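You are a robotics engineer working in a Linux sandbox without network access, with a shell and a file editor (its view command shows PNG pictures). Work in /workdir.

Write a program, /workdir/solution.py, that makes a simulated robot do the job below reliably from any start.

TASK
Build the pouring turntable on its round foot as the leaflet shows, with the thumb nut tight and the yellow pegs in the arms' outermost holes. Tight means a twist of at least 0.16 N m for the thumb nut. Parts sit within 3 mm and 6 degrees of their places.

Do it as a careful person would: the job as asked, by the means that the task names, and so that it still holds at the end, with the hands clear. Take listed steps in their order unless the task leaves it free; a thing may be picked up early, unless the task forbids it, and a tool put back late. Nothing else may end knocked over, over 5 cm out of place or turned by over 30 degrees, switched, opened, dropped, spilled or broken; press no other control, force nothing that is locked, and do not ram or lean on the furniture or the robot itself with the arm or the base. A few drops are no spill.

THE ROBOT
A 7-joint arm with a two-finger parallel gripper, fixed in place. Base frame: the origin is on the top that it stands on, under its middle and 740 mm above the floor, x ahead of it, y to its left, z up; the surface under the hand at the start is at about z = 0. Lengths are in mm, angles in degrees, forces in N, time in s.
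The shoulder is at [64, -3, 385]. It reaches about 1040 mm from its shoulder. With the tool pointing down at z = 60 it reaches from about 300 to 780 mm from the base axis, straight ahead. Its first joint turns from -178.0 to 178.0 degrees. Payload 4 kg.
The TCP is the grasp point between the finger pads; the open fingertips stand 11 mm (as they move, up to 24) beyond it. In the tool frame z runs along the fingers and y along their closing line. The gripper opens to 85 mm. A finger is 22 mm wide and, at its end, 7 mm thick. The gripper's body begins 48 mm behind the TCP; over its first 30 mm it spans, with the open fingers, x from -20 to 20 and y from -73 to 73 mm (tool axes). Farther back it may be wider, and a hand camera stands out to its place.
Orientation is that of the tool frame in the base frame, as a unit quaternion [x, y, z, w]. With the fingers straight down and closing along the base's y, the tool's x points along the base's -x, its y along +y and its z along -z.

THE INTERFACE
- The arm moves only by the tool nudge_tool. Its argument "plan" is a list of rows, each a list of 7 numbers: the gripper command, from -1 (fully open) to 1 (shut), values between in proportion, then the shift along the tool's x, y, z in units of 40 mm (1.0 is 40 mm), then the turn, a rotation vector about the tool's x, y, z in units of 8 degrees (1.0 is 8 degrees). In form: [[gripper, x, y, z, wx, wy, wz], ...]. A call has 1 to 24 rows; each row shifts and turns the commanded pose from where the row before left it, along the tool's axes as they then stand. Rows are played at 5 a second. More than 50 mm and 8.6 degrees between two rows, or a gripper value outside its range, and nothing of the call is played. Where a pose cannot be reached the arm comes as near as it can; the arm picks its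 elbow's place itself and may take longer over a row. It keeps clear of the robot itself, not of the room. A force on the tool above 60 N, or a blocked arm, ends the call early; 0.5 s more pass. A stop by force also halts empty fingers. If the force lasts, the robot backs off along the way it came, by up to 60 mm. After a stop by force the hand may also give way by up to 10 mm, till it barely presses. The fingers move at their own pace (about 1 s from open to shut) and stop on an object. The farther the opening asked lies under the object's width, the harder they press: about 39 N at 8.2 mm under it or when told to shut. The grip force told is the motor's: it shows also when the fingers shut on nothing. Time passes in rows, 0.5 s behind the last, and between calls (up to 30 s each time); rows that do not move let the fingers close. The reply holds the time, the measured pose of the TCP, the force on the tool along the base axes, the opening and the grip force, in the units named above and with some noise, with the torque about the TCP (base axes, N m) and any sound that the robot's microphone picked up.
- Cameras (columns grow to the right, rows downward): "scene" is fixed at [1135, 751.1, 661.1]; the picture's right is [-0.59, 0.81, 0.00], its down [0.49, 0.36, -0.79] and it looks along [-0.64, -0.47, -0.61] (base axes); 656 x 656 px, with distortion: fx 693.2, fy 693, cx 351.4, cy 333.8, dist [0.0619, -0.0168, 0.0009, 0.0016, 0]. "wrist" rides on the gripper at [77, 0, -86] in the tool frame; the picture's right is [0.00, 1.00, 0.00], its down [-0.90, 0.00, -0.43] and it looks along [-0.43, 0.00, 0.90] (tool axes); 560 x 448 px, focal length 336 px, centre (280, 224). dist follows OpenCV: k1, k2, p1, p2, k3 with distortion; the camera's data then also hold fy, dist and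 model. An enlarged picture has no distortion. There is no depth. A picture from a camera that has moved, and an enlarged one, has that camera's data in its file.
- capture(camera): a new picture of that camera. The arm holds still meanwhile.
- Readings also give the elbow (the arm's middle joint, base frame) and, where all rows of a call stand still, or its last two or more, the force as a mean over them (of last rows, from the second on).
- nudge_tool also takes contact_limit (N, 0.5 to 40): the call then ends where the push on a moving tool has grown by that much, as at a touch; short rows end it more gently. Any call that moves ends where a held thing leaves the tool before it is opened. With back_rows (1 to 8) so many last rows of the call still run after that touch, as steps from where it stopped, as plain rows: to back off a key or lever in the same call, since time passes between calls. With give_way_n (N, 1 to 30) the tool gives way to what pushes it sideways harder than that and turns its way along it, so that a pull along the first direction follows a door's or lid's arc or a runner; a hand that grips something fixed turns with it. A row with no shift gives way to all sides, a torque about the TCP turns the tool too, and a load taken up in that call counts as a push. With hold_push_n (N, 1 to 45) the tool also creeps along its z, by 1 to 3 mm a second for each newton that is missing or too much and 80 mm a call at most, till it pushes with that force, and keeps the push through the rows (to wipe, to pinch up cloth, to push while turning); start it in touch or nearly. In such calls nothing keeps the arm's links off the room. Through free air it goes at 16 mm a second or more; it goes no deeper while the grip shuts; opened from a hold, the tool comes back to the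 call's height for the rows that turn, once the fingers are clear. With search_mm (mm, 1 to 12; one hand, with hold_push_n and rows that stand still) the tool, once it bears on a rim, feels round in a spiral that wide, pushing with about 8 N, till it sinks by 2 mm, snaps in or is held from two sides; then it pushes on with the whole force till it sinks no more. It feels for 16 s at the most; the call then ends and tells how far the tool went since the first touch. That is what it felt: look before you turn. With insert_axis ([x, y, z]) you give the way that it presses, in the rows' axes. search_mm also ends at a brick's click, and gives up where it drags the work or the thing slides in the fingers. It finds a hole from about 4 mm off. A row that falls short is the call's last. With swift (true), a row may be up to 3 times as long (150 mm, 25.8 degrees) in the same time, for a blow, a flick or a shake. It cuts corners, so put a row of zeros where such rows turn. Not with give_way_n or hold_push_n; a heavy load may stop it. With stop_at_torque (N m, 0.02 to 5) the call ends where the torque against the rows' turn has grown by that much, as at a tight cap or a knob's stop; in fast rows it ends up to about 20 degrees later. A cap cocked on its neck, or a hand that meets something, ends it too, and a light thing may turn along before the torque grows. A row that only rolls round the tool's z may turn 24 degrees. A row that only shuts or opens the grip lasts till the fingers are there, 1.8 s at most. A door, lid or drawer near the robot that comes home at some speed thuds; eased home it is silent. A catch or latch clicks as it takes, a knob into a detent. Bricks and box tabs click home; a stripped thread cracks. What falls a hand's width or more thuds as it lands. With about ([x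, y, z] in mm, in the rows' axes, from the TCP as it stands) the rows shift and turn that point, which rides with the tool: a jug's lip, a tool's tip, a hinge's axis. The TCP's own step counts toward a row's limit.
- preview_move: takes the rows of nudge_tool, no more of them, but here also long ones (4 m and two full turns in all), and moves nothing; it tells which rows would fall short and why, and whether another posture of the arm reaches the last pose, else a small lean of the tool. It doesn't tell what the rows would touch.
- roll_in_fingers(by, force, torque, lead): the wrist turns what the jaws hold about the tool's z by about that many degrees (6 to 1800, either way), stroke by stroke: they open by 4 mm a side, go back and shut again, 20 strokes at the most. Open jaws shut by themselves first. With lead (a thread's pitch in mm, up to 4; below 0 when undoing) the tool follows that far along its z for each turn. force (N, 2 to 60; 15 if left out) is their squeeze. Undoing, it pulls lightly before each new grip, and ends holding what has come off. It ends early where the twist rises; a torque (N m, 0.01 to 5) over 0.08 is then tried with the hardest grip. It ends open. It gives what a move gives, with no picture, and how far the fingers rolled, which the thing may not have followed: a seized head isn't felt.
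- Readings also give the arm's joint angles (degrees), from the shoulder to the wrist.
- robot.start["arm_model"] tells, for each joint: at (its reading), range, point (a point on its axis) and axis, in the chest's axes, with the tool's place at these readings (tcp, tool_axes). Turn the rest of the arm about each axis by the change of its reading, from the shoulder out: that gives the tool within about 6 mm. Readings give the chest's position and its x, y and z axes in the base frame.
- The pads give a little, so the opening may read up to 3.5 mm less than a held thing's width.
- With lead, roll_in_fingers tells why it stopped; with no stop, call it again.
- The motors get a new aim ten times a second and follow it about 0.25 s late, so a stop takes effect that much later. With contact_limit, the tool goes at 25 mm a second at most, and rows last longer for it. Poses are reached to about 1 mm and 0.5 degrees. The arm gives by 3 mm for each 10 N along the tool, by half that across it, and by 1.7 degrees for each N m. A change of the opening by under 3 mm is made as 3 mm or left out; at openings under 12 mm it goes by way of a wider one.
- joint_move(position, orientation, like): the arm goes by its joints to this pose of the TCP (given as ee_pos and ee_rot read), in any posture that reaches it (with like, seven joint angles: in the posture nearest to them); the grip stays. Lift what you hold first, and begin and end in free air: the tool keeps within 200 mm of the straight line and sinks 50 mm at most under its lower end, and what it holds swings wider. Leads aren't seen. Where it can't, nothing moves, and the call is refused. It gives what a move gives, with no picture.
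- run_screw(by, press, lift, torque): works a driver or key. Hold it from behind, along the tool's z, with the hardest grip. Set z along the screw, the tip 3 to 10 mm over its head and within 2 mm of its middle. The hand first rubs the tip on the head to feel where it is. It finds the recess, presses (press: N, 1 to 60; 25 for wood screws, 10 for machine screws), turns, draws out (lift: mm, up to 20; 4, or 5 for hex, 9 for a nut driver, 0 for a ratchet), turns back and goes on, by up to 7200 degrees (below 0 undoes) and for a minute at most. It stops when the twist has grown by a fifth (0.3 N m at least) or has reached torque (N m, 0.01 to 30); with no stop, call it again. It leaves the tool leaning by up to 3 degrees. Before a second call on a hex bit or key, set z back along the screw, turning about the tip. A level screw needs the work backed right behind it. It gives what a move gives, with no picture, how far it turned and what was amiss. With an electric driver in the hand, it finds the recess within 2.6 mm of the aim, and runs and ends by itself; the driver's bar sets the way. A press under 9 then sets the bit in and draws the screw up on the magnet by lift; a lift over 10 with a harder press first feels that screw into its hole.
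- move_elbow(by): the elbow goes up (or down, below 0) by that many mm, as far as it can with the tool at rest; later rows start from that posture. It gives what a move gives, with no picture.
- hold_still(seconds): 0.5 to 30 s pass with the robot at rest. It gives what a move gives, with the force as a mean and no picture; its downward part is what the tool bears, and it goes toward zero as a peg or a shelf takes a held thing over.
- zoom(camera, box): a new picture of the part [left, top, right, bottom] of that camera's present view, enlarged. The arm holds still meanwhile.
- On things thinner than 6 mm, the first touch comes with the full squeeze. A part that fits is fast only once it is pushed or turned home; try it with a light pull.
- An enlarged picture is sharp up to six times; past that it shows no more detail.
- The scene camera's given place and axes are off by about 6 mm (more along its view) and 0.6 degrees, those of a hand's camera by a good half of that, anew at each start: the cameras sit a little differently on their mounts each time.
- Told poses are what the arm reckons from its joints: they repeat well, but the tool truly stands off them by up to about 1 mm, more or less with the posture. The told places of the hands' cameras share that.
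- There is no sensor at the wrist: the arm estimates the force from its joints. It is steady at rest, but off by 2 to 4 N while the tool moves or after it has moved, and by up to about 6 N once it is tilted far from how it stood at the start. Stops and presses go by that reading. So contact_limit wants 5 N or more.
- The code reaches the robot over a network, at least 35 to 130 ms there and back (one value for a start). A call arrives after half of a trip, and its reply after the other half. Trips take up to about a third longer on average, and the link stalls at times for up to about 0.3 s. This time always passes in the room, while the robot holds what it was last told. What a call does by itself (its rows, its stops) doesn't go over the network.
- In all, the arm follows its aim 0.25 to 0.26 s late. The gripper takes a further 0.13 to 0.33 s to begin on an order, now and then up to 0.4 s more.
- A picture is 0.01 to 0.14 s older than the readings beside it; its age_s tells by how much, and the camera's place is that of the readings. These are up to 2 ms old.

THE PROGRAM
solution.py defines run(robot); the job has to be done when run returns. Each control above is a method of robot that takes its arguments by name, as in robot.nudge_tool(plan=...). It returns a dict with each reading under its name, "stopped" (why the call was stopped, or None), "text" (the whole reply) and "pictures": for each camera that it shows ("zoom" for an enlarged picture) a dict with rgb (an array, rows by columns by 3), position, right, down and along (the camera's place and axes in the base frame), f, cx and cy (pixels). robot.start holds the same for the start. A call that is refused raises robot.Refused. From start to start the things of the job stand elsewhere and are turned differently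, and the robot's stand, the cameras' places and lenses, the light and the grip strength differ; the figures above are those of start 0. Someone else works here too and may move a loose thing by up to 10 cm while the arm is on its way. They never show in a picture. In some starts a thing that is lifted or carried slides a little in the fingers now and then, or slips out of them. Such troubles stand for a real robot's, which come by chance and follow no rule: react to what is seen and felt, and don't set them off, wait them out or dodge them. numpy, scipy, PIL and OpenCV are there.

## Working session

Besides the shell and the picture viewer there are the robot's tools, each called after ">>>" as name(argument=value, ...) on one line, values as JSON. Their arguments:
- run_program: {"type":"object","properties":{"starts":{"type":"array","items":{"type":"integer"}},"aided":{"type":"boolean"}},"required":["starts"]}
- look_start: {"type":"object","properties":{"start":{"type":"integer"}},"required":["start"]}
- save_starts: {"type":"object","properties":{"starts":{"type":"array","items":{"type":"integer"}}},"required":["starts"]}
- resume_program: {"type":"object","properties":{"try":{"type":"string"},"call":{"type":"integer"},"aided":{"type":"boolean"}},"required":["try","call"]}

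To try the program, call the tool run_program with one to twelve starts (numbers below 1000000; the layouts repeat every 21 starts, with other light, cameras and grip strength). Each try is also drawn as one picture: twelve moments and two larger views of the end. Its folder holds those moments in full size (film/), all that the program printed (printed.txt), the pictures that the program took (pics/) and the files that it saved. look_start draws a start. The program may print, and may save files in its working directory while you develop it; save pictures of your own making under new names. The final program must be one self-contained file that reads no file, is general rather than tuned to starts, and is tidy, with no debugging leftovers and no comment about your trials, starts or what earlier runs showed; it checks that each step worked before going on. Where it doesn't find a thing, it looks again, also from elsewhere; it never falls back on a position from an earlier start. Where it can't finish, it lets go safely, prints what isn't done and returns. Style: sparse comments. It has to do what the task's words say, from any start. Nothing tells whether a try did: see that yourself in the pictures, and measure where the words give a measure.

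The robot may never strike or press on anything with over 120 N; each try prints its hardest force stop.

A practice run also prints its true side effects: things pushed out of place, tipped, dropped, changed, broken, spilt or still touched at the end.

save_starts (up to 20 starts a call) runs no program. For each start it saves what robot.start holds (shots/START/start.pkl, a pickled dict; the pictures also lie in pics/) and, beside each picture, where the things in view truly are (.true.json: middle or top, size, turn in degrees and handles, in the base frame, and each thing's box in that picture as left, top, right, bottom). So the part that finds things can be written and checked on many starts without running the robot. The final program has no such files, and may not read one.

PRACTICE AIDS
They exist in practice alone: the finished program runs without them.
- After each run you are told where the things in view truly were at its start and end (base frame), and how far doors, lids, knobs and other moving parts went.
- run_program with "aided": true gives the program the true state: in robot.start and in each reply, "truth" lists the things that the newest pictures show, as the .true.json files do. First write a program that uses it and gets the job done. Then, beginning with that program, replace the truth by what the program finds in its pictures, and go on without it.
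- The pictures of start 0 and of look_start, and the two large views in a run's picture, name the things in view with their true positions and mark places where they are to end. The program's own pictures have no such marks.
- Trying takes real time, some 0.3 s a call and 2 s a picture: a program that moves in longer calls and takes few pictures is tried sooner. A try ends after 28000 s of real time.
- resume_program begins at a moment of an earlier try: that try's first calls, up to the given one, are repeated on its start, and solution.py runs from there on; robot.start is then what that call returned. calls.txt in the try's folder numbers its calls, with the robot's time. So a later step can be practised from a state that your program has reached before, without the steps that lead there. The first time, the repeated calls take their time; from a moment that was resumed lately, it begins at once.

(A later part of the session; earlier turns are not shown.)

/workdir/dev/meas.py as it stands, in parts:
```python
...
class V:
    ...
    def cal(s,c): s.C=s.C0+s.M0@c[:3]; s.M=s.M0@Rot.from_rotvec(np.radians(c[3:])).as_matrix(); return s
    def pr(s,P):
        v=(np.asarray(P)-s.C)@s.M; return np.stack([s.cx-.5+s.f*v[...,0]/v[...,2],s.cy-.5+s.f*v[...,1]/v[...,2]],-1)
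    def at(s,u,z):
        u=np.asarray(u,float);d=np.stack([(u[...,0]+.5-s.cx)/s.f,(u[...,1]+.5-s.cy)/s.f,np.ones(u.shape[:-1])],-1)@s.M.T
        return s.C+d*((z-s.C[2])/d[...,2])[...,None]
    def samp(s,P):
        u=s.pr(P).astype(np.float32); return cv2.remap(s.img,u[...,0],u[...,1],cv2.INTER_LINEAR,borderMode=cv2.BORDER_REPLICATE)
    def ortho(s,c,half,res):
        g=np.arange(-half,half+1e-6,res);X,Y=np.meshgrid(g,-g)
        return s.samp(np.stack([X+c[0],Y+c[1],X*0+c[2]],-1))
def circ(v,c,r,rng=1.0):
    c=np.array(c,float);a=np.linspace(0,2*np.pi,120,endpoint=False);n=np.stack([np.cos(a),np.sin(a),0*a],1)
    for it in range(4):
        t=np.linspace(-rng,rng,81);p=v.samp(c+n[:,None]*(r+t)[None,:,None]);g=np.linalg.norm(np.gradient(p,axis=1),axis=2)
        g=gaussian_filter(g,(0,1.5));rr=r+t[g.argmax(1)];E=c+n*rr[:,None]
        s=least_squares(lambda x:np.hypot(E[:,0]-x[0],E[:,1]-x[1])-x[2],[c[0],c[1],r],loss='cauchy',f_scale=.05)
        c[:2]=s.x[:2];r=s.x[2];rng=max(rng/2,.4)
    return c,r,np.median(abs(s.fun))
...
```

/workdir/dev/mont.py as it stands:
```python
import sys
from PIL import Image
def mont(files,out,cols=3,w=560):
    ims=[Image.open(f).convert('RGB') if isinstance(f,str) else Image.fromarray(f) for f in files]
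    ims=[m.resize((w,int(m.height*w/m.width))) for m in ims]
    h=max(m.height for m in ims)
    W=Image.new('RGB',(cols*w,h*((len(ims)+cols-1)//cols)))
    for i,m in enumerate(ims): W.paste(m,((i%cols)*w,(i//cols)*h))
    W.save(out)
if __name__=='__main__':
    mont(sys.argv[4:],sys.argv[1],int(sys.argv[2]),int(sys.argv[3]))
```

View /workdir/pics/m1.png

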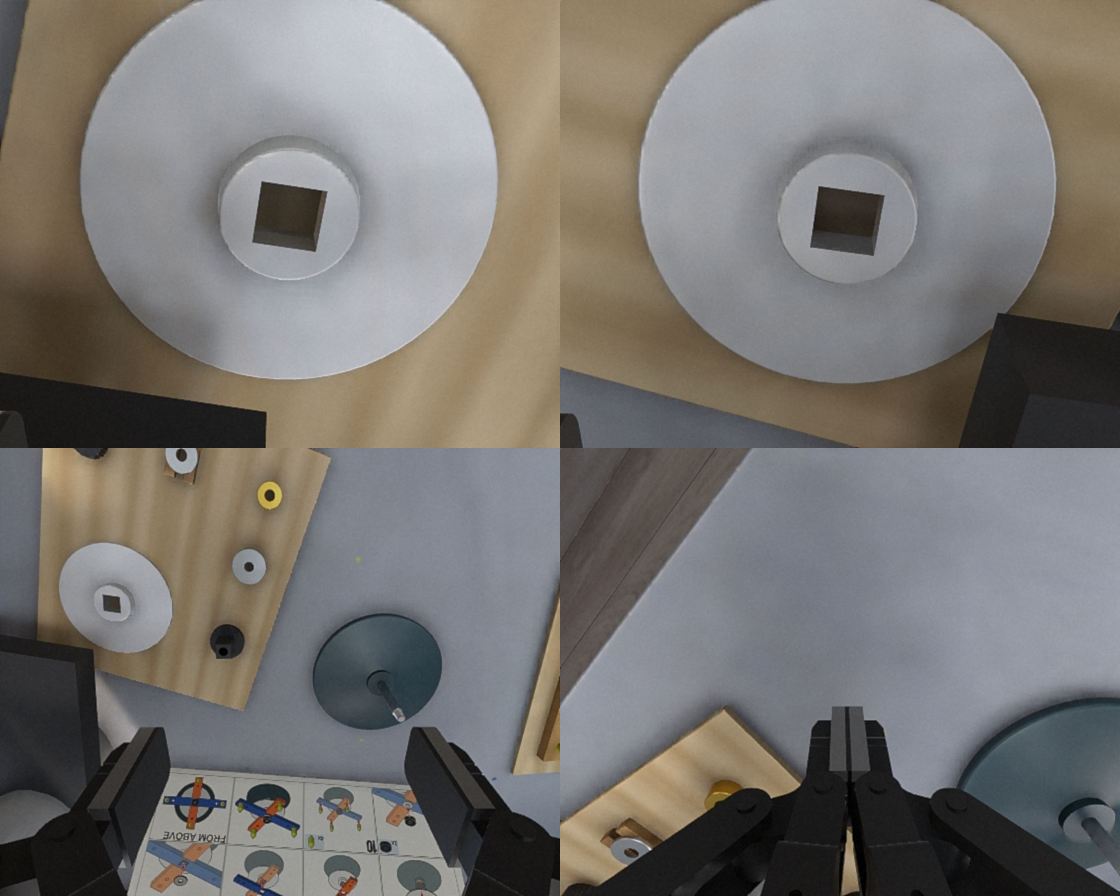

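```bash
cd /workdir; cat > dev/meas3.py <<'EOF'
import sys;sys.path.insert(0,'dev')
from meas import *
np.set_printoptions(suppress=True,linewidth=200)
D='runs/003_start0/';cal=np.load('dev/cal0.npy')
def W(n): return [V(f).cal(cal) for f in sorted(glob.glob(D+f'*_{n}.pkl'))]
def tri(L):
    s=least_squares(lambda x:np.ravel([v.pr(x)-u for v,u in L]),[100,200,50]);return s.x.round(1),s.fun.round(1)
a,b=W('guard');o=W('over')[0]
print(tri([(a,(266,411)),(b,(439,313)),(o,(95,649-448))]))
print(tri([(b,(470,393)),(o,(77,663-448))]))
z=tri([(a,(266,411)),(b,(439,313))])[0][2]
print(a.at([0,373],z),b.at([560,331],z),b.at([399,447],z),o.at([0,636-448],z))
# peg
v=W('peg')[0]
c,r,e=circ(v,v.at([1440-1120,1171-896],56),2,.8);print(c,r,e)
for z in np.arange(40,50,1.):
    a_=np.radians(np.linspace(0,360,200));t=np.arange(7,11,.03)
    p=v.samp(np.array([c[0],c[1],z])+np.stack([np.cos(a_),np.sin(a_),0*a_],1)[:,None]*t[None,:,None]);g=np.mean(np.linalg.norm(np.gradient(p,axis=1),axis=2),0);print(z,t[g.argmax()].round(2),g.max().round(2))
for z in np.arange(19,27,1.):
    a_=np.radians(np.linspace(100,220,200));t=np.arange(6,12,.03)
    p=v.samp(np.array([c[0],c[1],z])+np.stack([np.cos(a_),np.sin(a_),0*a_],1)[:,None]*t[None,:,None]);g=np.mean(np.linalg.norm(np.gradient(p,axis=1),axis=2),0);print(z,t[g.argmax()].round(2),g.max().round(2))
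# spindle and boss
for v in W('spindle'):
  for r,zs in ((4,np.arange(100,104,.25)),(5,np.arange(84,93,.25))):
    best=[]
    for z in zs:
        d=v.C[:2]-[436.1,210.9];a0=np.arctan2(d[1],d[0]);a_=a0+np.radians(np.linspace(-70,70,100));t=np.array([-.05,.05])+r
        p=v.samp(np.array([436.1,210.9,z])+np.stack([np.cos(a_),np.sin(a_),0*a_],1)[:,None]*t[None,:,None]);best.append(np.linalg.norm(p[:,1]-p[:,0],axis=1).mean())
    print(r,[(float(zs[i]),round(float(best[i]))) for i in np.argsort(best)[::-1][:3]])
best=[]
for z in np.arange(20,36,.5):
  for r in np.arange(13,19,.25):
    s=0
    for v in W('foot') if not best else FV:
        a_=np.radians(np.linspace(0,360,100));t=np.array([-.4,.4])+r
        p=v.samp(np.array([436.1,210.9,z])+np.stack([np.cos(a_),np.sin(a_),0*a_],1)[:,None]*t[None,:,None]);s+=np.median(np.linalg.norm(p[:,1]-p[:,0],axis=1))
    if not best: FV=W('foot')
    best.append((round(float(s),1),float(z),float(r)))
print(sorted(best)[::-1][:5])
v=W('armsall')[0]
im=v.ortho([682,248,21],150,.5);cv2.imwrite('pics/o.png',im[...,::-1])
EOF
python3 dev/meas3.py
```

```text
(array([120. , 215.7,  67.6]), array([-1.1,  1.3, -1. , -1.7, -1.9,  0.7]))
(array([121.1, 216.5, 103.5]), array([-0. , -0.6, -2.4,  0.7]))
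[ 54.32104598 215.90412848  67.7       ] [119.78841867 185.79016092  67.7       ] [ 80.20823026 215.58301089  67.7       ] [ 29.86652453 214.64566256  67.7       ]
[658.00109965 334.60242546  56.        ] 2.010673814308692 0.018497885227615196
40.0 9.13 1.65
41.0 10.99 2.03
42.0 10.45 2.38
43.0 10.0 2.79
44.0 9.37 4.12
45.0 8.98 7.03
46.0 8.53 4.04
47.0 8.02 3.09
48.0 7.45 2.71
49.0 7.0 2.33
19.0 7.68 1.85
20.0 8.01 2.09
21.0 8.37 2.45
22.0 8.73 2.98
23.0 9.06 3.37
24.0 9.33 3.06
25.0 9.63 2.36
26.0 10.02 1.88
4 [(102.5, 31), (102.75, 24), (101.25, 13)]
5 [(91.0, 51), (91.25, 34), (90.75, 27)]
4 [(102.75, 17), (103.0, 9), (101.5, 8)]
5 [(91.25, 44), (91.5, 25), (91.0, 22)]
4 [(102.75, 30), (103.0, 27), (102.5, 14)]
5 [(91.25, 34), (91.5, 29), (91.0, 19)]
[(22.2, 27.5, 16.0), (21.7, 28.0, 16.0), (21.6, 28.0, 15.75), (21.2, 28.5, 15.75), (21.0, 28.5, 16.0)][ WARN:0@0.504] global loadsave.cpp:1063 imwrite_ Unsupported depth image for selected encoder is fallbacked to CV_8U.
```

```bash
cd /workdir; cat > dev/meas4.py <<'EOF'
import sys;sys.path.insert(0,'dev')
from meas import *
import json
np.set_printoptions(suppress=True,linewidth=200)
D='runs/003_start0/';cal=np.load('dev/cal0.npy')
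def W(n): return [V(f).cal(cal) for f in sorted(glob.glob(D+f'*_{n}.pkl'))]
def peaks(t,p,th=.4):
    g=np.median(np.linalg.norm(np.gradient(p,axis=1),axis=2),0);return [(float(round(t[i],2)),round(float(g[i]),1)) for i in range(5,len(t)-5) if g[i]==g[i-5:i+6].max() and g[i]>th]
def line(v,c,yaw,t,w,th=.4):
    d=np.array([np.cos(np.radians(yaw)),np.sin(np.radians(yaw)),0]);n=np.array([-d[1],d[0],0])
    return peaks(t,v.samp(np.array(c)+np.linspace(*w,30)[:,None,None]*n+t[None,:,None]*d),th)
for v in W('washer'):
    for w in ((16,19),(-19,-16)): print('across',line(v,[186.75,403.15,17],171,np.arange(-20,20,.05),w,.6))
    print('along',line(v,[186.75,403.15,17],81,np.arange(-28,28,.05),(8,12),.6))
S={}
for s in range(20):
    d=pickle.load(open(f'shots/{s}/start.pkl','rb'));pickle.dump({'pic':d['pictures']['wrist']},open('/tmp/v.pkl','wb'));v=V('/tmp/v.pkl')
    for t in json.load(open(f'shots/{s}/pics/000_wrist.true.json'))['things']:
        n=t['name'].split()[-1] if 'arm' not in t['name'] else t['name'].split()[0]
        r,z={'spacer':(8.5,21),'bearing':(12,20),'washer':(10,20),'nut':(9,23),'hub':(15,19),'guard':(40,11),'foot':(50,15),'peg':(3,42),'short':(11,21),'long':(11,21),'board':(30,9)}.get(n,(0,0))
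        if not r: continue
        a=np.linspace(0,6.28,30);P=np.stack([t['centre'][0]+r*np.cos(a),t['centre'][1]+r*np.sin(a),z+0*a],1)[None];u=v.pr(P)[0]
        if u.min()<0 or u[:,0].max()>559 or u[:,1].max()>275 and (u[:,0].min()<175 or u[:,0].max()>385 or u[:,1].max()>447): continue
        c=np.median(v.samp(P)[0],0)+6;S.setdefault(n,[]).append([np.log(c[0]/c[1]),np.log(c[2]/c[1]),c.mean()/np.percentile(v.img[:275].mean(2)+6,70)])
for n,x in S.items(): x=np.array(x);print(n,len(x),x.min(0).round(2),np.median(x,0).round(2),x.max(0).round(2))
EOF
python3 dev/meas4.py; python3 dev/mont.py pics/m1.png 5 336 shots/{1,2,3,5,6,7,8,9,10,11,13,14,16,17,19}/pics/000_wrist.png
```

```text
across [(-13.85, 8.6), (-4.5, 6.4), (-1.6, 0.7), (1.3, 0.6), (4.05, 4.3), (4.4, 3.7), (9.75, 0.6), (12.05, 0.6), (13.6, 5.2), (14.2, 4.7)]
across [(-17.45, 0.7), (-13.8, 3.0), (-4.0, 5.5), (-2.95, 0.9), (-0.15, 0.8), (0.25, 0.8), (0.85, 0.9), (1.7, 0.9), (3.3, 0.7), (4.1, 2.6), (4.4, 2.6), (7.65, 0.8), (13.65, 4.8), (14.55, 3.6), (15.6, 0.9), (16.45, 0.7), (17.65, 0.9), (18.2, 0.9), (18.65, 0.9), (19.2, 0.9)]
along [(-26.8, 0.6), (-20.9, 0.6), (-20.4, 0.6), (-19.4, 9.3), (-18.95, 6.5), (-16.4, 0.8), (-15.35, 0.9), (-14.5, 0.8), (-13.25, 0.9), (-12.4, 0.9), (-11.95, 0.7), (-11.35, 0.7), (-11.0, 0.7), (-10.3, 0.6), (5.8, 0.6), (8.25, 0.8), (8.75, 0.7), (9.15, 0.7), (9.55, 0.9), (10.05, 0.9), (10.5, 1.2), (11.1, 1.0), (11.6, 0.8), (12.15, 0.9), (12.5, 0.9), (13.0, 0.8), (13.45, 0.7), (13.95, 0.8), (15.65, 0.7), (16.25, 0.6), (17.0, 0.8), (18.1, 0.6), (19.75, 3.4), (20.35, 3.6)]
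across [(-16.3, 5.1), (-15.1, 0.7), (-13.9, 3.5), (-4.65, 5.4), (-4.35, 5.5), (-3.15, 0.6), (-2.15, 0.7), (0.2, 0.7), (1.05, 3.1), (1.85, 0.6), (3.75, 5.1), (4.3, 3.9), (5.25, 0.7), (13.6, 5.3), (18.05, 0.6)]
across [(-17.75, 0.9), (-16.65, 2.0), (-16.15, 5.6), (-15.5, 0.9), (-14.65, 0.8), (-14.0, 3.2), (-13.45, 4.8), (-4.45, 6.8), (1.15, 4.2), (3.95, 3.4), (4.55, 4.0), (5.25, 0.7), (5.55, 0.7), (6.6, 0.6), (13.75, 6.2), (19.2, 0.7)]
along [(-20.0, 8.1), (-19.5, 3.2), (-17.4, 0.7), (-16.65, 0.9), (-16.0, 0.9), (-15.4, 0.8), (-14.75, 0.7), (-14.15, 0.7), (-13.4, 1.0), (-12.8, 0.8), (-12.1, 0.7), (-11.65, 0.7), (10.45, 0.6), (11.15, 0.7), (11.6, 0.8), (11.95, 0.7), (12.25, 0.8), (14.8, 0.7), (18.9, 2.9), (19.3, 4.5), (19.95, 7.1)]
spacer 5 [-0.03 -0.72  1.05] [ 0.09 -0.47  1.15] [ 0.17 -0.09  1.27]
bearing 5 [-0.05 -0.02  1.21] [-0.02 -0.01  1.37] [0.04 0.03 1.61]
hub 4 [-0.03 -0.    0.36] [-0.01  0.01  0.4 ] [0.02 0.02 0.42]
short 17 [ 0.32 -0.52  0.54] [ 0.45 -0.41  0.79] [ 0.67 -0.25  0.95]
washer 4 [-0.03 -0.04  1.06] [-0.01 -0.02  1.16] [0.01 0.01 1.55]
peg 61 [-0.04 -2.69  0.59] [-0.01 -1.7   0.87] [ 0.11 -0.68  1.42]
board 9 [ 0.02 -0.65  0.76] [ 0.4  -0.39  0.95] [ 0.56 -0.16  1.1 ]
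foot 11 [-0.28  0.    0.49] [-0.21  0.09  0.52] [-0.15  0.13  0.59]
long 11 [-0.55  0.29  0.55] [-0.43  0.53  0.6 ] [-0.21  0.6   0.68]
guard 1 [-0.   -0.01  1.37] [-0.   -0.01  1.37] [-0.   -0.01  1.37]
nut 1 [-0.03  0.02  0.42] [-0.03  0.02  0.42] [-0.03  0.02  0.42]
```

View /workdir/pics/m1.png

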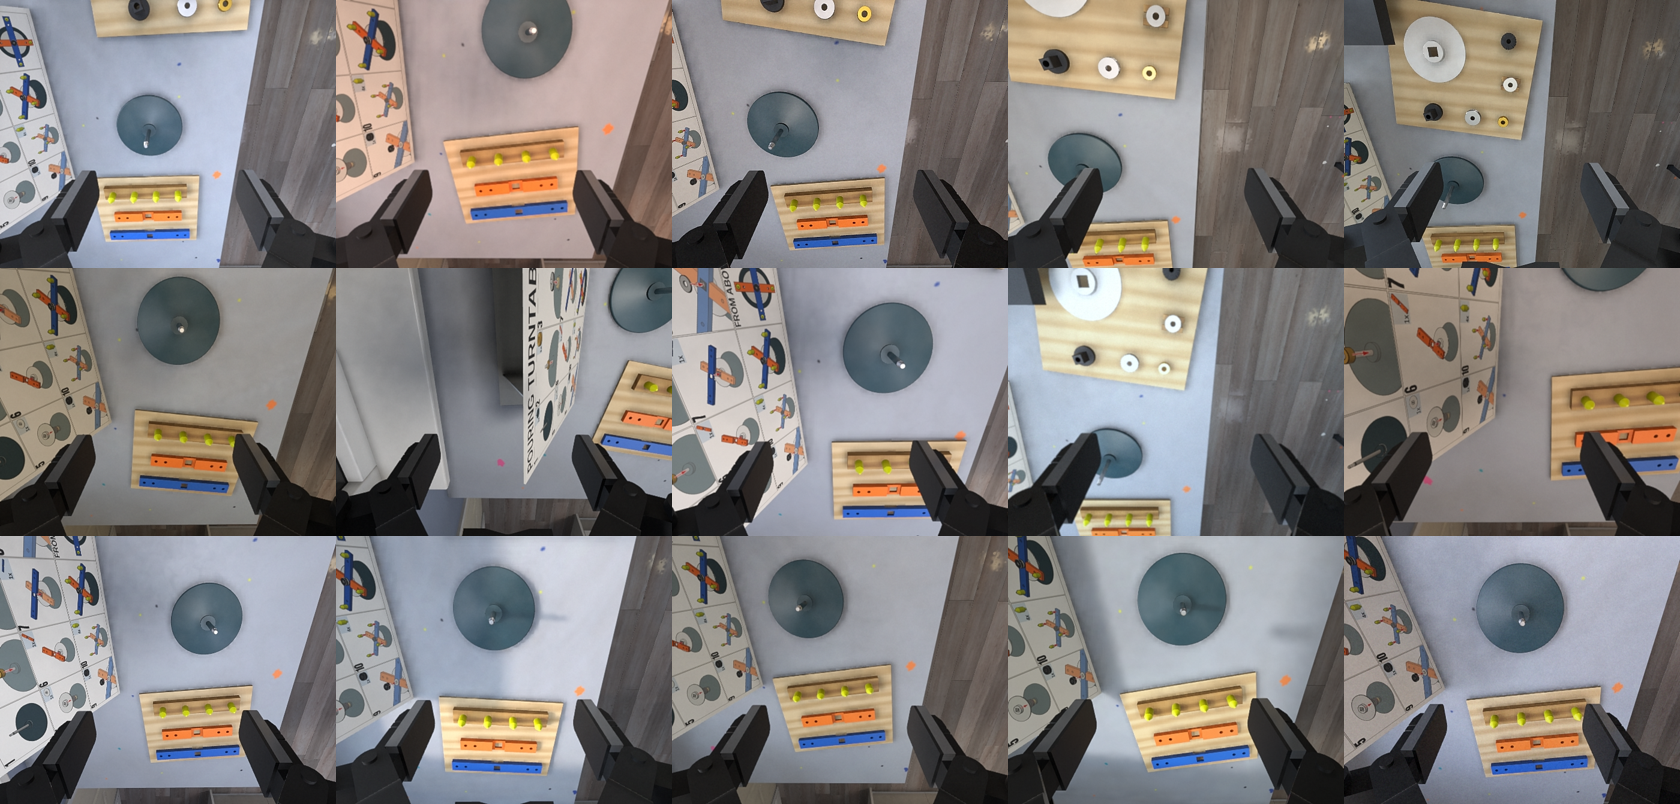

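```bash
cd /workdir; cat > dev/a_vision.py <<'EOF'
"""Builds the pouring turntable on its foot.

Parts are found by matching their outlines in the wrist camera's pictures. Each
one is measured again in the fingers, set in place by touch, and checked.
Lengths are in mm and angles in degrees. A part's frame lies in the middle of
its top, with z up.
"""
from dataclasses import dataclass
from typing import Callable

import cv2
import numpy as np
from scipy.optimize import least_squares
from scipy.spatial.transform import Rotation

inv = np.linalg.inv
norm = np.linalg.norm


# ---------------------------------------------------------------- geometry

def rot(vector):
    return Rotation.from_rotvec(vector, degrees=True).as_matrix()


def rotvec(R):
    return Rotation.from_matrix(R).as_rotvec(degrees=True)


def pose(p=(0, 0, 0), R=None):
    T = np.eye(4)
    T[:3, 3] = p
    if R is not None:
        T[:3, :3] = R
    return T


def upright(p, yaw=0.0):
    return pose(p, rot([0, 0, yaw]))


def shifted(T, by):
    return pose(T[:3, 3] + by, T[:3, :3])


def raised(T, by):
    return shifted(T, [0, 0, by])


def apply(T, points):
    return np.asarray(points, float) @ T[:3, :3].T + T[:3, 3]


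def heading(yaw):
    return np.array([np.cos(np.radians(yaw)), np.sin(np.radians(yaw)), 0.0])


def bearing(vector):
    return np.degrees(np.arctan2(vector[1], vector[0]))


def yaw_of(T):
    return bearing(T[:, 0])


def tilt_of(T):
    return np.degrees(np.arccos(np.clip(T[2, 2], -1, 1)))


def nearest(angle, to, period):
    """The angle, give or take whole periods, that lies nearest to another."""
    return to + (angle - to + period / 2) % period - period / 2


def pointing(yaw, lean=0.0, toward=0.0):
    """Tool axes: fingers down, camera on the side `yaw`, tips leaning `toward`."""
    return rot(lean * heading(toward - 90)) @ rot([0, 0, yaw]) @ np.diag([1.0, -1, -1])


def fingertip(opening):
    """How far the fingertips stand beyond the TCP."""
    return float(np.interp(opening, [0, 12, 24, 36.5, 50.4, 68, 85.2],
                           [24.1, 24.4, 24.2, 23.2, 21.0, 16.9, 10.8]))


def gap(a, b):
    """Level distance between two poses."""
    return norm(a[:2, 3] - b[:2, 3])


# ---------------------------------------------------------------- outlines
# An outline maps the camera's place, in the part's frame, to points and tangents.

def ring(radius, z=0.0, x=0.0, side=0):
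    """A level circle; side 1 keeps the half that faces the camera, -1 the other."""
    def outline(eye):
        a = np.linspace(0, 2 * np.pi, int(np.clip(radius * 8, 40, 160)), endpoint=False)
        out = np.stack([np.cos(a), np.sin(a), 0 * a], 1)
        out = out[side * (out @ (eye - [x, 0, 0])) >= 0]
        return out * radius + [x, 0, z], np.cross([0, 0, 1], out)
    return outline


def segments(ends, spacing):
    points, tangents = [], []
    for a, b in np.asarray(ends, float):
        n = max(int(norm(b - a) / spacing), 4)
        points.append(a + (b - a) * np.linspace(0.07, 0.93, n)[:, None])
        tangents.append(np.tile((b - a) / norm(b - a), (n, 1)))
    return np.vstack(points), np.vstack(tangents)


def box(half_x, half_y, z=0.0, x=0.0):
    corners = np.array([[1, 1, 0], [-1, 1, 0], [-1, -1, 0], [1, -1, 0]]) * [half_x, half_y, 0]
    corners = corners + [x, 0, z]
    edges = segments(np.stack([corners, np.roll(corners, 1, 0)], 1), (half_x + half_y) / 30)
    return lambda eye: edges


def flanks(radius, top, bottom):
    """The two lines where an upright cylinder turns out of sight."""
    def outline(eye):
        spread = np.degrees(np.arccos(min(radius / max(norm(eye[:2]), 1e-6), 1)))
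        sides = [heading(bearing(eye) + s * spread) * radius for s in (1, -1)]
        return segments([[s + [0, 0, top], s + [0, 0, bottom]] for s in sides], (top - bottom) / 16)
    return outline


def ramp(value, low, high):
    return np.clip((value - low) / (high - low), 0, 1)


# Colour tests take log(R/G), log(B/G) and the brightness against the picture's.
def brass(r, b, light):
    return 0.3 + 0.7 * ramp(r - b, 0.02, 0.25)


def pale(r, b, light):
    return ramp(abs(r - b), 0.6, 0.35) * ramp(light, 0.3, 0.55)


def black(r, b, light):
    return ramp(abs(r - b), 0.7, 0.4) * (0.4 + 0.6 * ramp(light, 1.0, 0.65))


def teal(r, b, light):
    return 0.4 + 0.6 * ramp(b - r, 0.0, 0.15)


def orange(r, b, light):
    return ramp(r, 0.2, 0.33)


def blue(r, b, light):
    return ramp(b - r, 0.3, 0.5)


def yellow(r, b, light):
    return ramp(-b - 3 * np.maximum(r, 0), 0.25, 0.6)


@dataclass(frozen=True, eq=False)
class Shape:
    name: str
    height: float
    radius: float           # of the piece that a close picture has to show
    colour: Callable
    face: Callable          # points that bear the colour
    outlines: tuple         # level ones, for finding
    extras: tuple = ()      # for measuring only
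    symmetry: float = 0     # 0 if round
    width: float = 0        # between the fingers
    grip: float = 0         # fingertips below the top


def arm_outlines(half, holes):
    return tuple(ring(4.2, x=s * x) for x in holes for s in (1, -1))


BORE = ring(5.3)
SPACER = Shape("brass spacer", 12, 12, brass, ring(8.5), (BORE, ring(11.5)), width=24, grip=10)
BEARING = Shape("thrust bearing", 11, 18, pale, ring(11), (BORE, ring(17.5)), width=36, grip=9)
WASHER = Shape("steel washer", 3, 15, pale, ring(10), (BORE, ring(14.5)), width=30, grip=3.2)
NUT = Shape("thumb nut", 14, 15, black, ring(9), (ring(4.35), ring(14.6)), width=30, grip=11)
HUB = Shape("hub", 37, 26, black, ring(7), (BORE, box(8.1, 8.1), ring(20, -28, side=-1)),
            (ring(19.5, -27.5, side=1),), symmetry=90, width=18, grip=20)
GUARD = Shape("drip guard", 14, 24, pale, ring(16), (box(9.3, 9.3), ring(19.5), ring(62, -12.5)),
              symmetry=90, width=40, grip=9.5)
SHORT = Shape("short arm", 12, 105, orange, box(50, 9),
              (box(9.35, 9.35, -6), box(42, 16, x=58.4), box(42, 16, x=-58.4)),
              arm_outlines(100.4, (62, 87)), symmetry=180, width=32, grip=10)
LONG = Shape("long arm", 12, 130, blue, box(70, 12), (box(9.35, 9.35), box(126, 16)),
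             arm_outlines(126, (87.3, 112.3)), symmetry=180, width=32, grip=10)
PEG = Shape("peg", 44, 26, yellow, ring(5, -11), (ring(9, -11, side=-1), ring(9, -33, side=1)),
            (ring(2), flanks(9, -11, -33)), width=18, grip=29)
FOOT = Shape("foot", 104, 85, teal, ring(50, -90), (ring(80, -95), ring(80, -95), ring(16, -76)))
SPINDLE = Shape("spindle", 104, 13, lambda r, b, light: 1 + 0 * r, ring(2),
                (ring(3), ring(4, -1.3, side=-1), ring(5, -12.9, side=1)), (flanks(4, -2, -11),))
RAILS = Shape("rails", 8, 26, lambda r, b, light: 1 + 0 * r, ring(2), (box(20, 14),), symmetry=180)


# ---------------------------------------------------------------- pictures

MOUNT = pose([77, 0, -86], rot([0, -25.5, 0]) @ rot([0, 0, 90]))


def told_camera(picture):
    axes = np.array([picture["right"], picture["down"], picture["along"]], float).T
    return pose(picture["position"], rot(rotvec(axes)))


@dataclass
class Match:
    pose: np.ndarray
    score: float
    shares: tuple = ()      # of each outline that was seen


class View:
    """A picture from the wrist camera, with the camera's pose."""

    def __init__(self, picture, camera, opening):
        self.picture = picture
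        self.camera = camera
        self.f = picture["f"]
        self.centre = np.array([picture["cx"], picture["cy"]]) - 0.5
        self.rgb = picture["rgb"].astype(np.float32)
        self.size = np.array(self.rgb.shape[1::-1])
        self.tones = cv2.GaussianBlur(np.sqrt(self.rgb + 20), (0, 0), 0.9)
        slopes = [cv2.Sobel(self.tones, cv2.CV_32F, *d, scale=1 / 8) for d in ((1, 0), (0, 1))]
        slope = np.sqrt(sum((s ** 2).sum(2) for s in slopes))
        self.noise = max(float(np.median(slope[slope > 1e-4])), 0.008) if slope.max() > 1e-4 else 1.0
        self.light = float(np.percentile(self.rgb.mean(2), 70)) + 6
        self.clear = self._clear_of_fingers(opening)

    def _clear_of_fingers(self, opening):
        mask = np.ones(self.rgb.shape[:2], np.float32)
        tool = told_camera(self.picture) @ inv(MOUNT)
        tool[:3, 3] += self.camera[:3, 3] - self.picture["position"]
        tip, half = fingertip(opening), opening / 2
        for side in (1, -1):
            corners = [[x, side * y, z] for z, reach, out in ((tip, 11, 8), (tip - 40, 18, 45), (-60, 20, 60))
                       for x in (reach, -reach) for y in (half + 1, half + out)]
            hull = cv2.convexHull(self.project(apply(tool, corners)).astype(np.int32))
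            cv2.fillConvexPoly(mask, hull, 0)
        return mask

    def project(self, points):
        v = (np.asarray(points) - self.camera[:3, 3]) @ self.camera[:3, :3]
        return self.centre + self.f * v[..., :2] / np.maximum(v[..., 2:], 1)

    def pixel_size(self, point):
        return norm(point - self.camera[:3, 3]) / self.f

    @staticmethod
    def sample(image, pixels):
        pixels = pixels.astype(np.float32)
        return cv2.remap(image, pixels[..., 0], pixels[..., 1], cv2.INTER_LINEAR)

    def flatten(self, image, T, z, half, step):
        """The picture redrawn on the plane at height z of frame T."""
        K = np.array([[self.f, 0, self.centre[0]], [0, self.f, self.centre[1]], [0, 0, 1]])
        grid = np.array([[step, 0, -half * step], [0, step, -half * step], [0, 0, z], [0, 0, 1]])
        H = K @ (inv(self.camera) @ T)[:3] @ grid
        return cv2.warpPerspective(image, H, (2 * half + 1,) * 2,
                                   flags=cv2.INTER_LINEAR | cv2.WARP_INVERSE_MAP)

    def _edge_field(self, T, z, half, step):
        """Edge directions on a plane, as doubled angles, of length 1 at clear edges."""
        zoom = step / self.pixel_size(T[:3, 3])
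        tones = cv2.GaussianBlur(self.tones, (0, 0), zoom / 2) if zoom > 1.5 else self.tones
        flat = self.flatten(tones, T, z, half, step)
        seen = cv2.erode(self.flatten(self.clear, T, z, half, step), np.ones((5, 5))) > 0.99
        gx, gy = (cv2.Sobel(flat, cv2.CV_32F, *d, scale=1 / 8) for d in ((1, 0), (0, 1)))
        xx, yy, xy = ((a * b).sum(2) for a, b in ((gx, gx), (gy, gy), (gx, gy)))
        floor = (3 * np.sqrt(np.median((xx + yy)[seen])) + 0.01) ** 2 if seen.any() else 1
        weight = seen / (xx + yy + floor)
        return [(c * weight).astype(np.float32) for c in (yy - xx, -2 * xy)]

    def scan(self, shape, T, reach, turn=180, count=1):
        """The best places for a shape within `reach` and `turn` of T, in T's plane."""
        eye = apply(inv(T), self.camera[:3, 3])
        outlines = [o(eye) for o in shape.outlines]
        face = shape.face(eye)[0]
        extent = max(norm(p[:, :2], axis=1).max() for p, _ in outlines)
        step = max(0.8 * self.pixel_size(T[:3, 3]), extent / 90, reach / 330, 0.15)
        margin, inner = int(extent / step) + 2, int(reach / step) + 1
        half = margin + inner
        fields = {z: self._edge_field(T, z, half, step) for z in {p[0, 2] for p, _ in outlines}}
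        rgb = cv2.GaussianBlur(self.flatten(self.rgb, T, face[0, 2], half, step), (0, 0), 1) + 6
        tint = shape.colour(np.log(rgb[..., 0] / rgb[..., 1]), np.log(rgb[..., 2] / rgb[..., 1]),
                            rgb.mean(2) / self.light).astype(np.float32)

        def correlate(image, points, values):
            stamp = np.zeros((2 * margin + 1,) * 2, np.float32)
            col, row = np.round(points[:, :2] / step + margin).astype(int).T
            np.add.at(stamp, (row, col), values / len(points))
            return cv2.matchTemplate(image, stamp, cv2.TM_CCORR)

        yaws = [0.0]
        if shape.symmetry:
            span = min(turn, shape.symmetry / 2)
            lever = extent if shape.symmetry == 180 else 12
            yaws = np.linspace(-span, span, 2 * int(span / np.degrees(2 * step / lever)) + 3)
        best = np.full((2 * inner + 1,) * 2, -1, np.float32)
        best_yaw = np.zeros_like(best)
        for yaw in yaws:
            R = rot([0, 0, yaw])
            eye_turned, score = R.T @ eye, 0
            for outline in shape.outlines:
                points, tangents = (v @ R.T for v in outline(eye_turned))
                doubled = 2 * np.arctan2(tangents[:, 1], tangents[:, 0])
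                for field, values in zip(fields[points[0, 2]], (np.cos(doubled), np.sin(doubled))):
                    score = score + correlate(field, points, values)
            score = score / len(outlines) * correlate(tint, face @ R.T, 1.0)
            best_yaw[score > best] = yaw
            best = np.maximum(best, score)
        matches = []
        for _ in range(count):
            row, col = np.unravel_index(best.argmax(), best.shape)
            place = upright([(col - inner) * step, (row - inner) * step, 0], best_yaw[row, col])
            matches.append(Match(T @ place, float(best[row, col])))
            cv2.circle(best, (int(col), int(row)), int(max(shape.width, 20) / step), -1, -1)
        return matches

    def _edges(self, points, tangents, reach):
        """For each model point: the edge across its outline, the normal there, and if one was found."""
        pixels = self.project(points)
        along = self.project(points + 0.05 * tangents) - pixels
        along /= norm(along, axis=1, keepdims=True) + 1e-9
        normals = along[:, ::-1] * [1, -1]
        steps = np.arange(-reach - 1, reach + 1.01, 0.5)
        lines = pixels[:, None] + normals[:, None] * steps[:, None]
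        profile = sum(self.sample(self.tones, lines + s * along[:, None]) for s in (-1.5, 0, 1.5)) / 3
        slope = norm(profile[:, 2:] - profile[:, :-2], axis=2)
        left, mid, right = slope[:, :-2], slope[:, 1:-1], slope[:, 2:]
        offsets = steps[2:-2]
        peaks = (mid >= left) & (mid > right) & (mid > 2.2 * self.noise)
        k = (peaks * np.sqrt(mid) * np.exp(-(offsets / reach) ** 2)).argmax(1)
        i = np.arange(len(k))
        bend = np.minimum(left[i, k] - 2 * mid[i, k] + right[i, k], -1e-9)
        offset = offsets[k] + np.clip(0.25 * (left[i, k] - right[i, k]) / bend, -0.25, 0.25)
        visible = self.sample(self.clear, pixels[:, None])[:, 0] > 0.5
        visible &= ((pixels > reach + 4) & (pixels < self.size - reach - 5)).all(1)
        return pixels + normals * offset[:, None], normals, visible, visible & peaks[i, k]

    def fit(self, shape, T, shift, turn, prior=None, reach=1.5, axes=None):
        """Draws a shape from T onto the edges. `shift` and `turn` tell how far,
        along and about `axes`, it is likely to lie from the prior pose."""
        prior = T if prior is None else prior
        axes = np.eye(3) if axes is None else axes
        sigma = np.maximum(np.r_[shift, turn], 1e-4)
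        size = self.pixel_size(T[:3, 3])

        def placed(x):
            return pose(prior[:3, 3] + axes @ x[:3], rot(axes @ x[3:]) @ prior[:3, :3])

        x = np.r_[axes.T @ (T[:3, 3] - prior[:3, 3]), axes.T @ rotvec(T[:3, :3] @ prior[:3, :3].T)]
        for span in (reach, reach, 0.7, 0.4, 0.25, 0.25):
            span = round(max(span / size, 2.5))
            T = placed(x)
            eye = apply(inv(T), self.camera[:3, 3])
            outlines = [o(eye) for o in shape.outlines + shape.extras]
            points, tangents = (np.vstack(v) for v in zip(*outlines))
            edges, normals, visible, found = self._edges(apply(T, points), tangents @ T[:3, :3].T, span)

            def misses(x):
                return ((self.project(apply(placed(x), points)) - edges) * normals).sum(1)

            for _ in range(4):
                miss = misses(x)
                J = np.stack([(misses(x + d) - miss) / 0.01 for d in np.eye(6) * 0.01], 1)
                weight = found * 0.5 / (1 + (miss / max(span / 4, 0.7)) ** 2) ** 2
                x = x - np.linalg.solve(J.T @ (J * weight[:, None]) + np.diag(sigma ** -2),
                                        J.T @ (weight * miss) + x / sigma ** 2)
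        hit = found & (abs(misses(x)) < 0.7 + 0.07 / size)
        cuts = np.cumsum([len(p) for p, _ in outlines])[:-1]
        shares = tuple(h.sum() / v.sum() if v.mean() > 0.15 else np.nan
                       for h, v in zip(np.split(hit, cuts), np.split(visible, cuts)))
        score = 0.0 if visible.sum() < 30 or np.isnan(shares).all() else float(np.nanmean(shares))
        return Match(placed(x), score, shares)
EOF
cat > dev/t1.py <<'EOF'
import sys,pickle,json,time;sys.path.insert(0,'dev')
from a_vision import *
np.set_printoptions(suppress=True,linewidth=200,precision=2)
N={'brass spacer':SPACER,'thrust bearing':BEARING,'steel washer':WASHER,'thumb nut':NUT,'turntable hub':HUB,'drip guard':GUARD,'short turntable arm':SHORT,'long turntable arm':LONG,'canvas peg':PEG,'turntable foot':FOOT}
out={}
for s in range(20):
    d=pickle.load(open(f'shots/{s}/start.pkl','rb'));k=d['pictures']['wrist'];v=View(k,told_camera(k),85)
    tr=json.load(open(f'shots/{s}/pics/000_wrist.true.json'))['things']
    for n,sh in N.items():
        T=[t for t in tr if t['name']==n]
        if not T: continue
        c=np.array(d['ee_pos'])+[60,0,0];c[2]=T[0]['foot_top_z'][1];t0=time.time()
        ms=v.scan(sh,pose(c),330,count=6 if sh is PEG else 3);dt=time.time()-t0
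        good=[m.score for m in ms if min(norm(m.pose[:2,3]-t['centre'][:2]) for t in T)<12];bad=[m.score for m in ms if min(norm(m.pose[:2,3]-t['centre'][:2]) for t in T)>=12]
        out.setdefault(n,[]).append(f"{s}:{min(good) if good else 0:.2f}/{max(bad):.2f}"+(f'x{len(good)}' if sh is PEG else ''))
        out[n+' t']=[f'{dt:.2f}']
for n,x in out.items(): print(n,' '.join(x))
EOF
python3 dev/t1.py
```

```text
Traceback (most recent call last):
  File "/workdir/dev/t1.py", line 13, in <module>
    ms=v.scan(sh,pose(c),330,count=6 if sh is PEG else 3);dt=time.time()-t0
  File "/workdir/dev/a_vision.py", line 313, in scan
    for field, values in zip(fields[points[0, 2]], (np.cos(doubled), np.sin(doubled))):
                             ~~~~~~^^^^^^^^^^^^^^
KeyError: np.float64(-27.999999999999996)
```

```bash
cd /workdir; sed -i 's/for z in {p\[0, 2\] for p, _ in outlines}}/for z in {round(p[0, 2], 1) for p, _ in outlines}}/; s/zip(fields\[points\[0, 2\]\]/zip(fields[round(points[0, 2], 1)]/' dev/a_vision.py; python3 dev/t1.py; python3 -c "
import sys;sys.path.insert(0,'dev')
from a_vision import *
print(MOUNT.round(3), pointing(180).round(2), pointing(0,20,0).round(2))"
```

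```text
brass spacer 0:0.97/0.61 1:0.59/0.66 2:0.00/0.64 3:0.97/0.51 4:0.00/0.68 5:0.97/0.63 6:0.91/0.66 7:0.00/0.63 8:0.00/0.59 9:0.00/0.59 10:0.28/0.74 11:0.00/0.58 12:0.00/0.55 13:0.00/0.65 14:0.00/0.56 15:0.00/0.53 16:0.00/0.59 17:0.00/0.54 18:0.00/0.67 19:0.00/0.55
brass spacer t 0.07
thrust bearing 0:0.98/0.70 1:0.69/0.36 2:0.00/0.58 3:0.80/0.41 4:0.00/0.49 5:0.97/0.69 6:0.92/0.72 7:0.00/0.53 8:0.00/0.54 9:0.00/0.51 10:0.94/0.83 11:0.00/0.50 12:0.00/0.42 13:0.00/0.58 14:0.00/0.42 15:0.00/0.53 16:0.00/0.40 17:0.00/0.43 18:0.00/0.80 19:0.00/0.37
thrust bearing t 0.08
steel washer 0:0.97/0.66 1:0.00/0.64 2:0.00/0.49 3:0.00/0.60 4:0.00/0.50 5:0.98/0.67 6:0.98/0.69 7:0.00/0.56 8:0.00/0.50 9:0.00/0.47 10:0.98/0.68 11:0.00/0.56 12:0.00/0.46 13:0.00/0.57 14:0.00/0.41 15:0.00/0.50 16:0.00/0.43 17:0.00/0.38 18:0.00/0.70 19:0.00/0.42
steel washer t 0.07
thumb nut 0:0.00/0.59 1:0.00/0.53 2:0.00/0.57 3:0.00/0.55 4:0.00/0.51 5:0.00/0.49 6:0.97/0.53 7:0.00/0.50 8:0.00/0.67 9:0.00/0.59 10:0.51/0.53 11:0.00/0.48 12:0.00/0.48 13:0.00/0.61 14:0.00/0.43 15:0.00/0.56 16:0.00/0.40 17:0.00/0.42 18:0.00/0.69 19:0.00/0.44
thumb nut t 0.07
turntable hub 0:0.88/0.27 1:0.77/0.36 2:0.00/0.52 3:0.31/0.24 4:0.00/0.46 5:0.82/0.37 6:0.82/0.53 7:0.00/0.39 8:0.00/0.36 9:0.00/0.32 10:0.81/0.49 11:0.00/0.36 12:0.00/0.49 13:0.00/0.39 14:0.00/0.35 15:0.00/0.43 16:0.00/0.39 17:0.00/0.40 18:0.00/0.49 19:0.00/0.36
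turntable hub t 0.42
drip guard 0:0.00/0.31 1:0.00/0.28 2:0.00/0.28 3:0.00/0.25 4:0.00/0.28 5:0.00/0.30 6:0.90/0.33 7:0.00/0.30 8:0.00/0.27 9:0.00/0.29 10:0.70/0.41 11:0.00/0.30 12:0.00/0.22 13:0.00/0.30 14:0.00/0.30 15:0.00/0.29 16:0.00/0.25 17:0.00/0.30 18:0.00/0.40 19:0.00/0.29
drip guard t 0.71
short turntable arm 0:0.00/0.10 1:0.00/0.16 2:0.84/0.43 3:0.00/0.24 4:0.00/0.64 5:0.00/0.12 6:0.00/0.02 7:0.81/0.40 8:0.00/0.34 9:0.64/0.36 10:0.00/0.02 11:0.57/0.41 12:0.00/0.39 13:0.78/0.39 14:0.73/0.36 15:0.00/0.20 16:0.78/0.41 17:0.75/0.39 18:0.78/0.41 19:0.75/0.37
short turntable arm t 7.37
long turntable arm 0:0.00/0.05 1:0.00/0.11 2:0.86/0.51 3:0.00/0.03 4:0.00/0.09 5:0.00/0.01 6:0.00/0.04 7:0.88/0.50 8:0.00/0.24 9:0.00/0.17 10:0.00/0.07 11:0.00/0.11 12:0.00/0.08 13:0.00/0.16 14:0.00/0.14 15:0.00/0.25 16:0.88/0.49 17:0.91/0.49 18:0.88/0.52 19:0.87/0.46
long turntable arm t 2.59
canvas peg 0:0.65/0.35x1 1:0.74/0.18x4 2:0.83/0.17x4 3:0.77/0.26x4 4:0.24/0.78x4 5:0.00/0.29x0 6:0.00/0.02x0 7:0.45/0.24x4 8:0.00/0.49x0 9:0.87/0.21x2 10:0.00/0.00x0 11:0.77/0.36x3 12:0.69/0.47x2 13:0.85/0.24x4 14:0.74/0.23x4 15:0.70/0.19x4 16:0.79/0.23x4 17:0.78/0.26x4 18:0.60/0.25x4 19:0.69/0.23x4
canvas peg t 0.10
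turntable foot 0:0.65/0.14 1:0.72/0.17 2:0.46/0.11 3:0.73/0.12 4:0.16/0.17 5:0.45/0.14 6:0.43/0.13 7:0.86/0.15 8:0.34/0.15 9:0.89/0.18 10:0.48/0.17 11:0.00/0.12 12:0.29/0.16 13:0.91/0.19 14:0.83/0.15 15:0.70/0.17 16:0.77/0.18 17:0.83/0.15 18:0.96/0.13 19:0.80/0.12
turntable foot t 0.18
[[  0.     -0.903  -0.431  77.   ]
 [  1.      0.      0.      0.   ]
 [  0.     -0.431   0.903 -86.   ]
 [  0.      0.      0.      1.   ]] [[-1.  0.  0.]
 [ 0.  1.  0.]
 [ 0.  0. -1.]] [[ 0.94  0.    0.34]
 [-0.   -1.    0.  ]
 [ 0.34 -0.   -0.94]]
```

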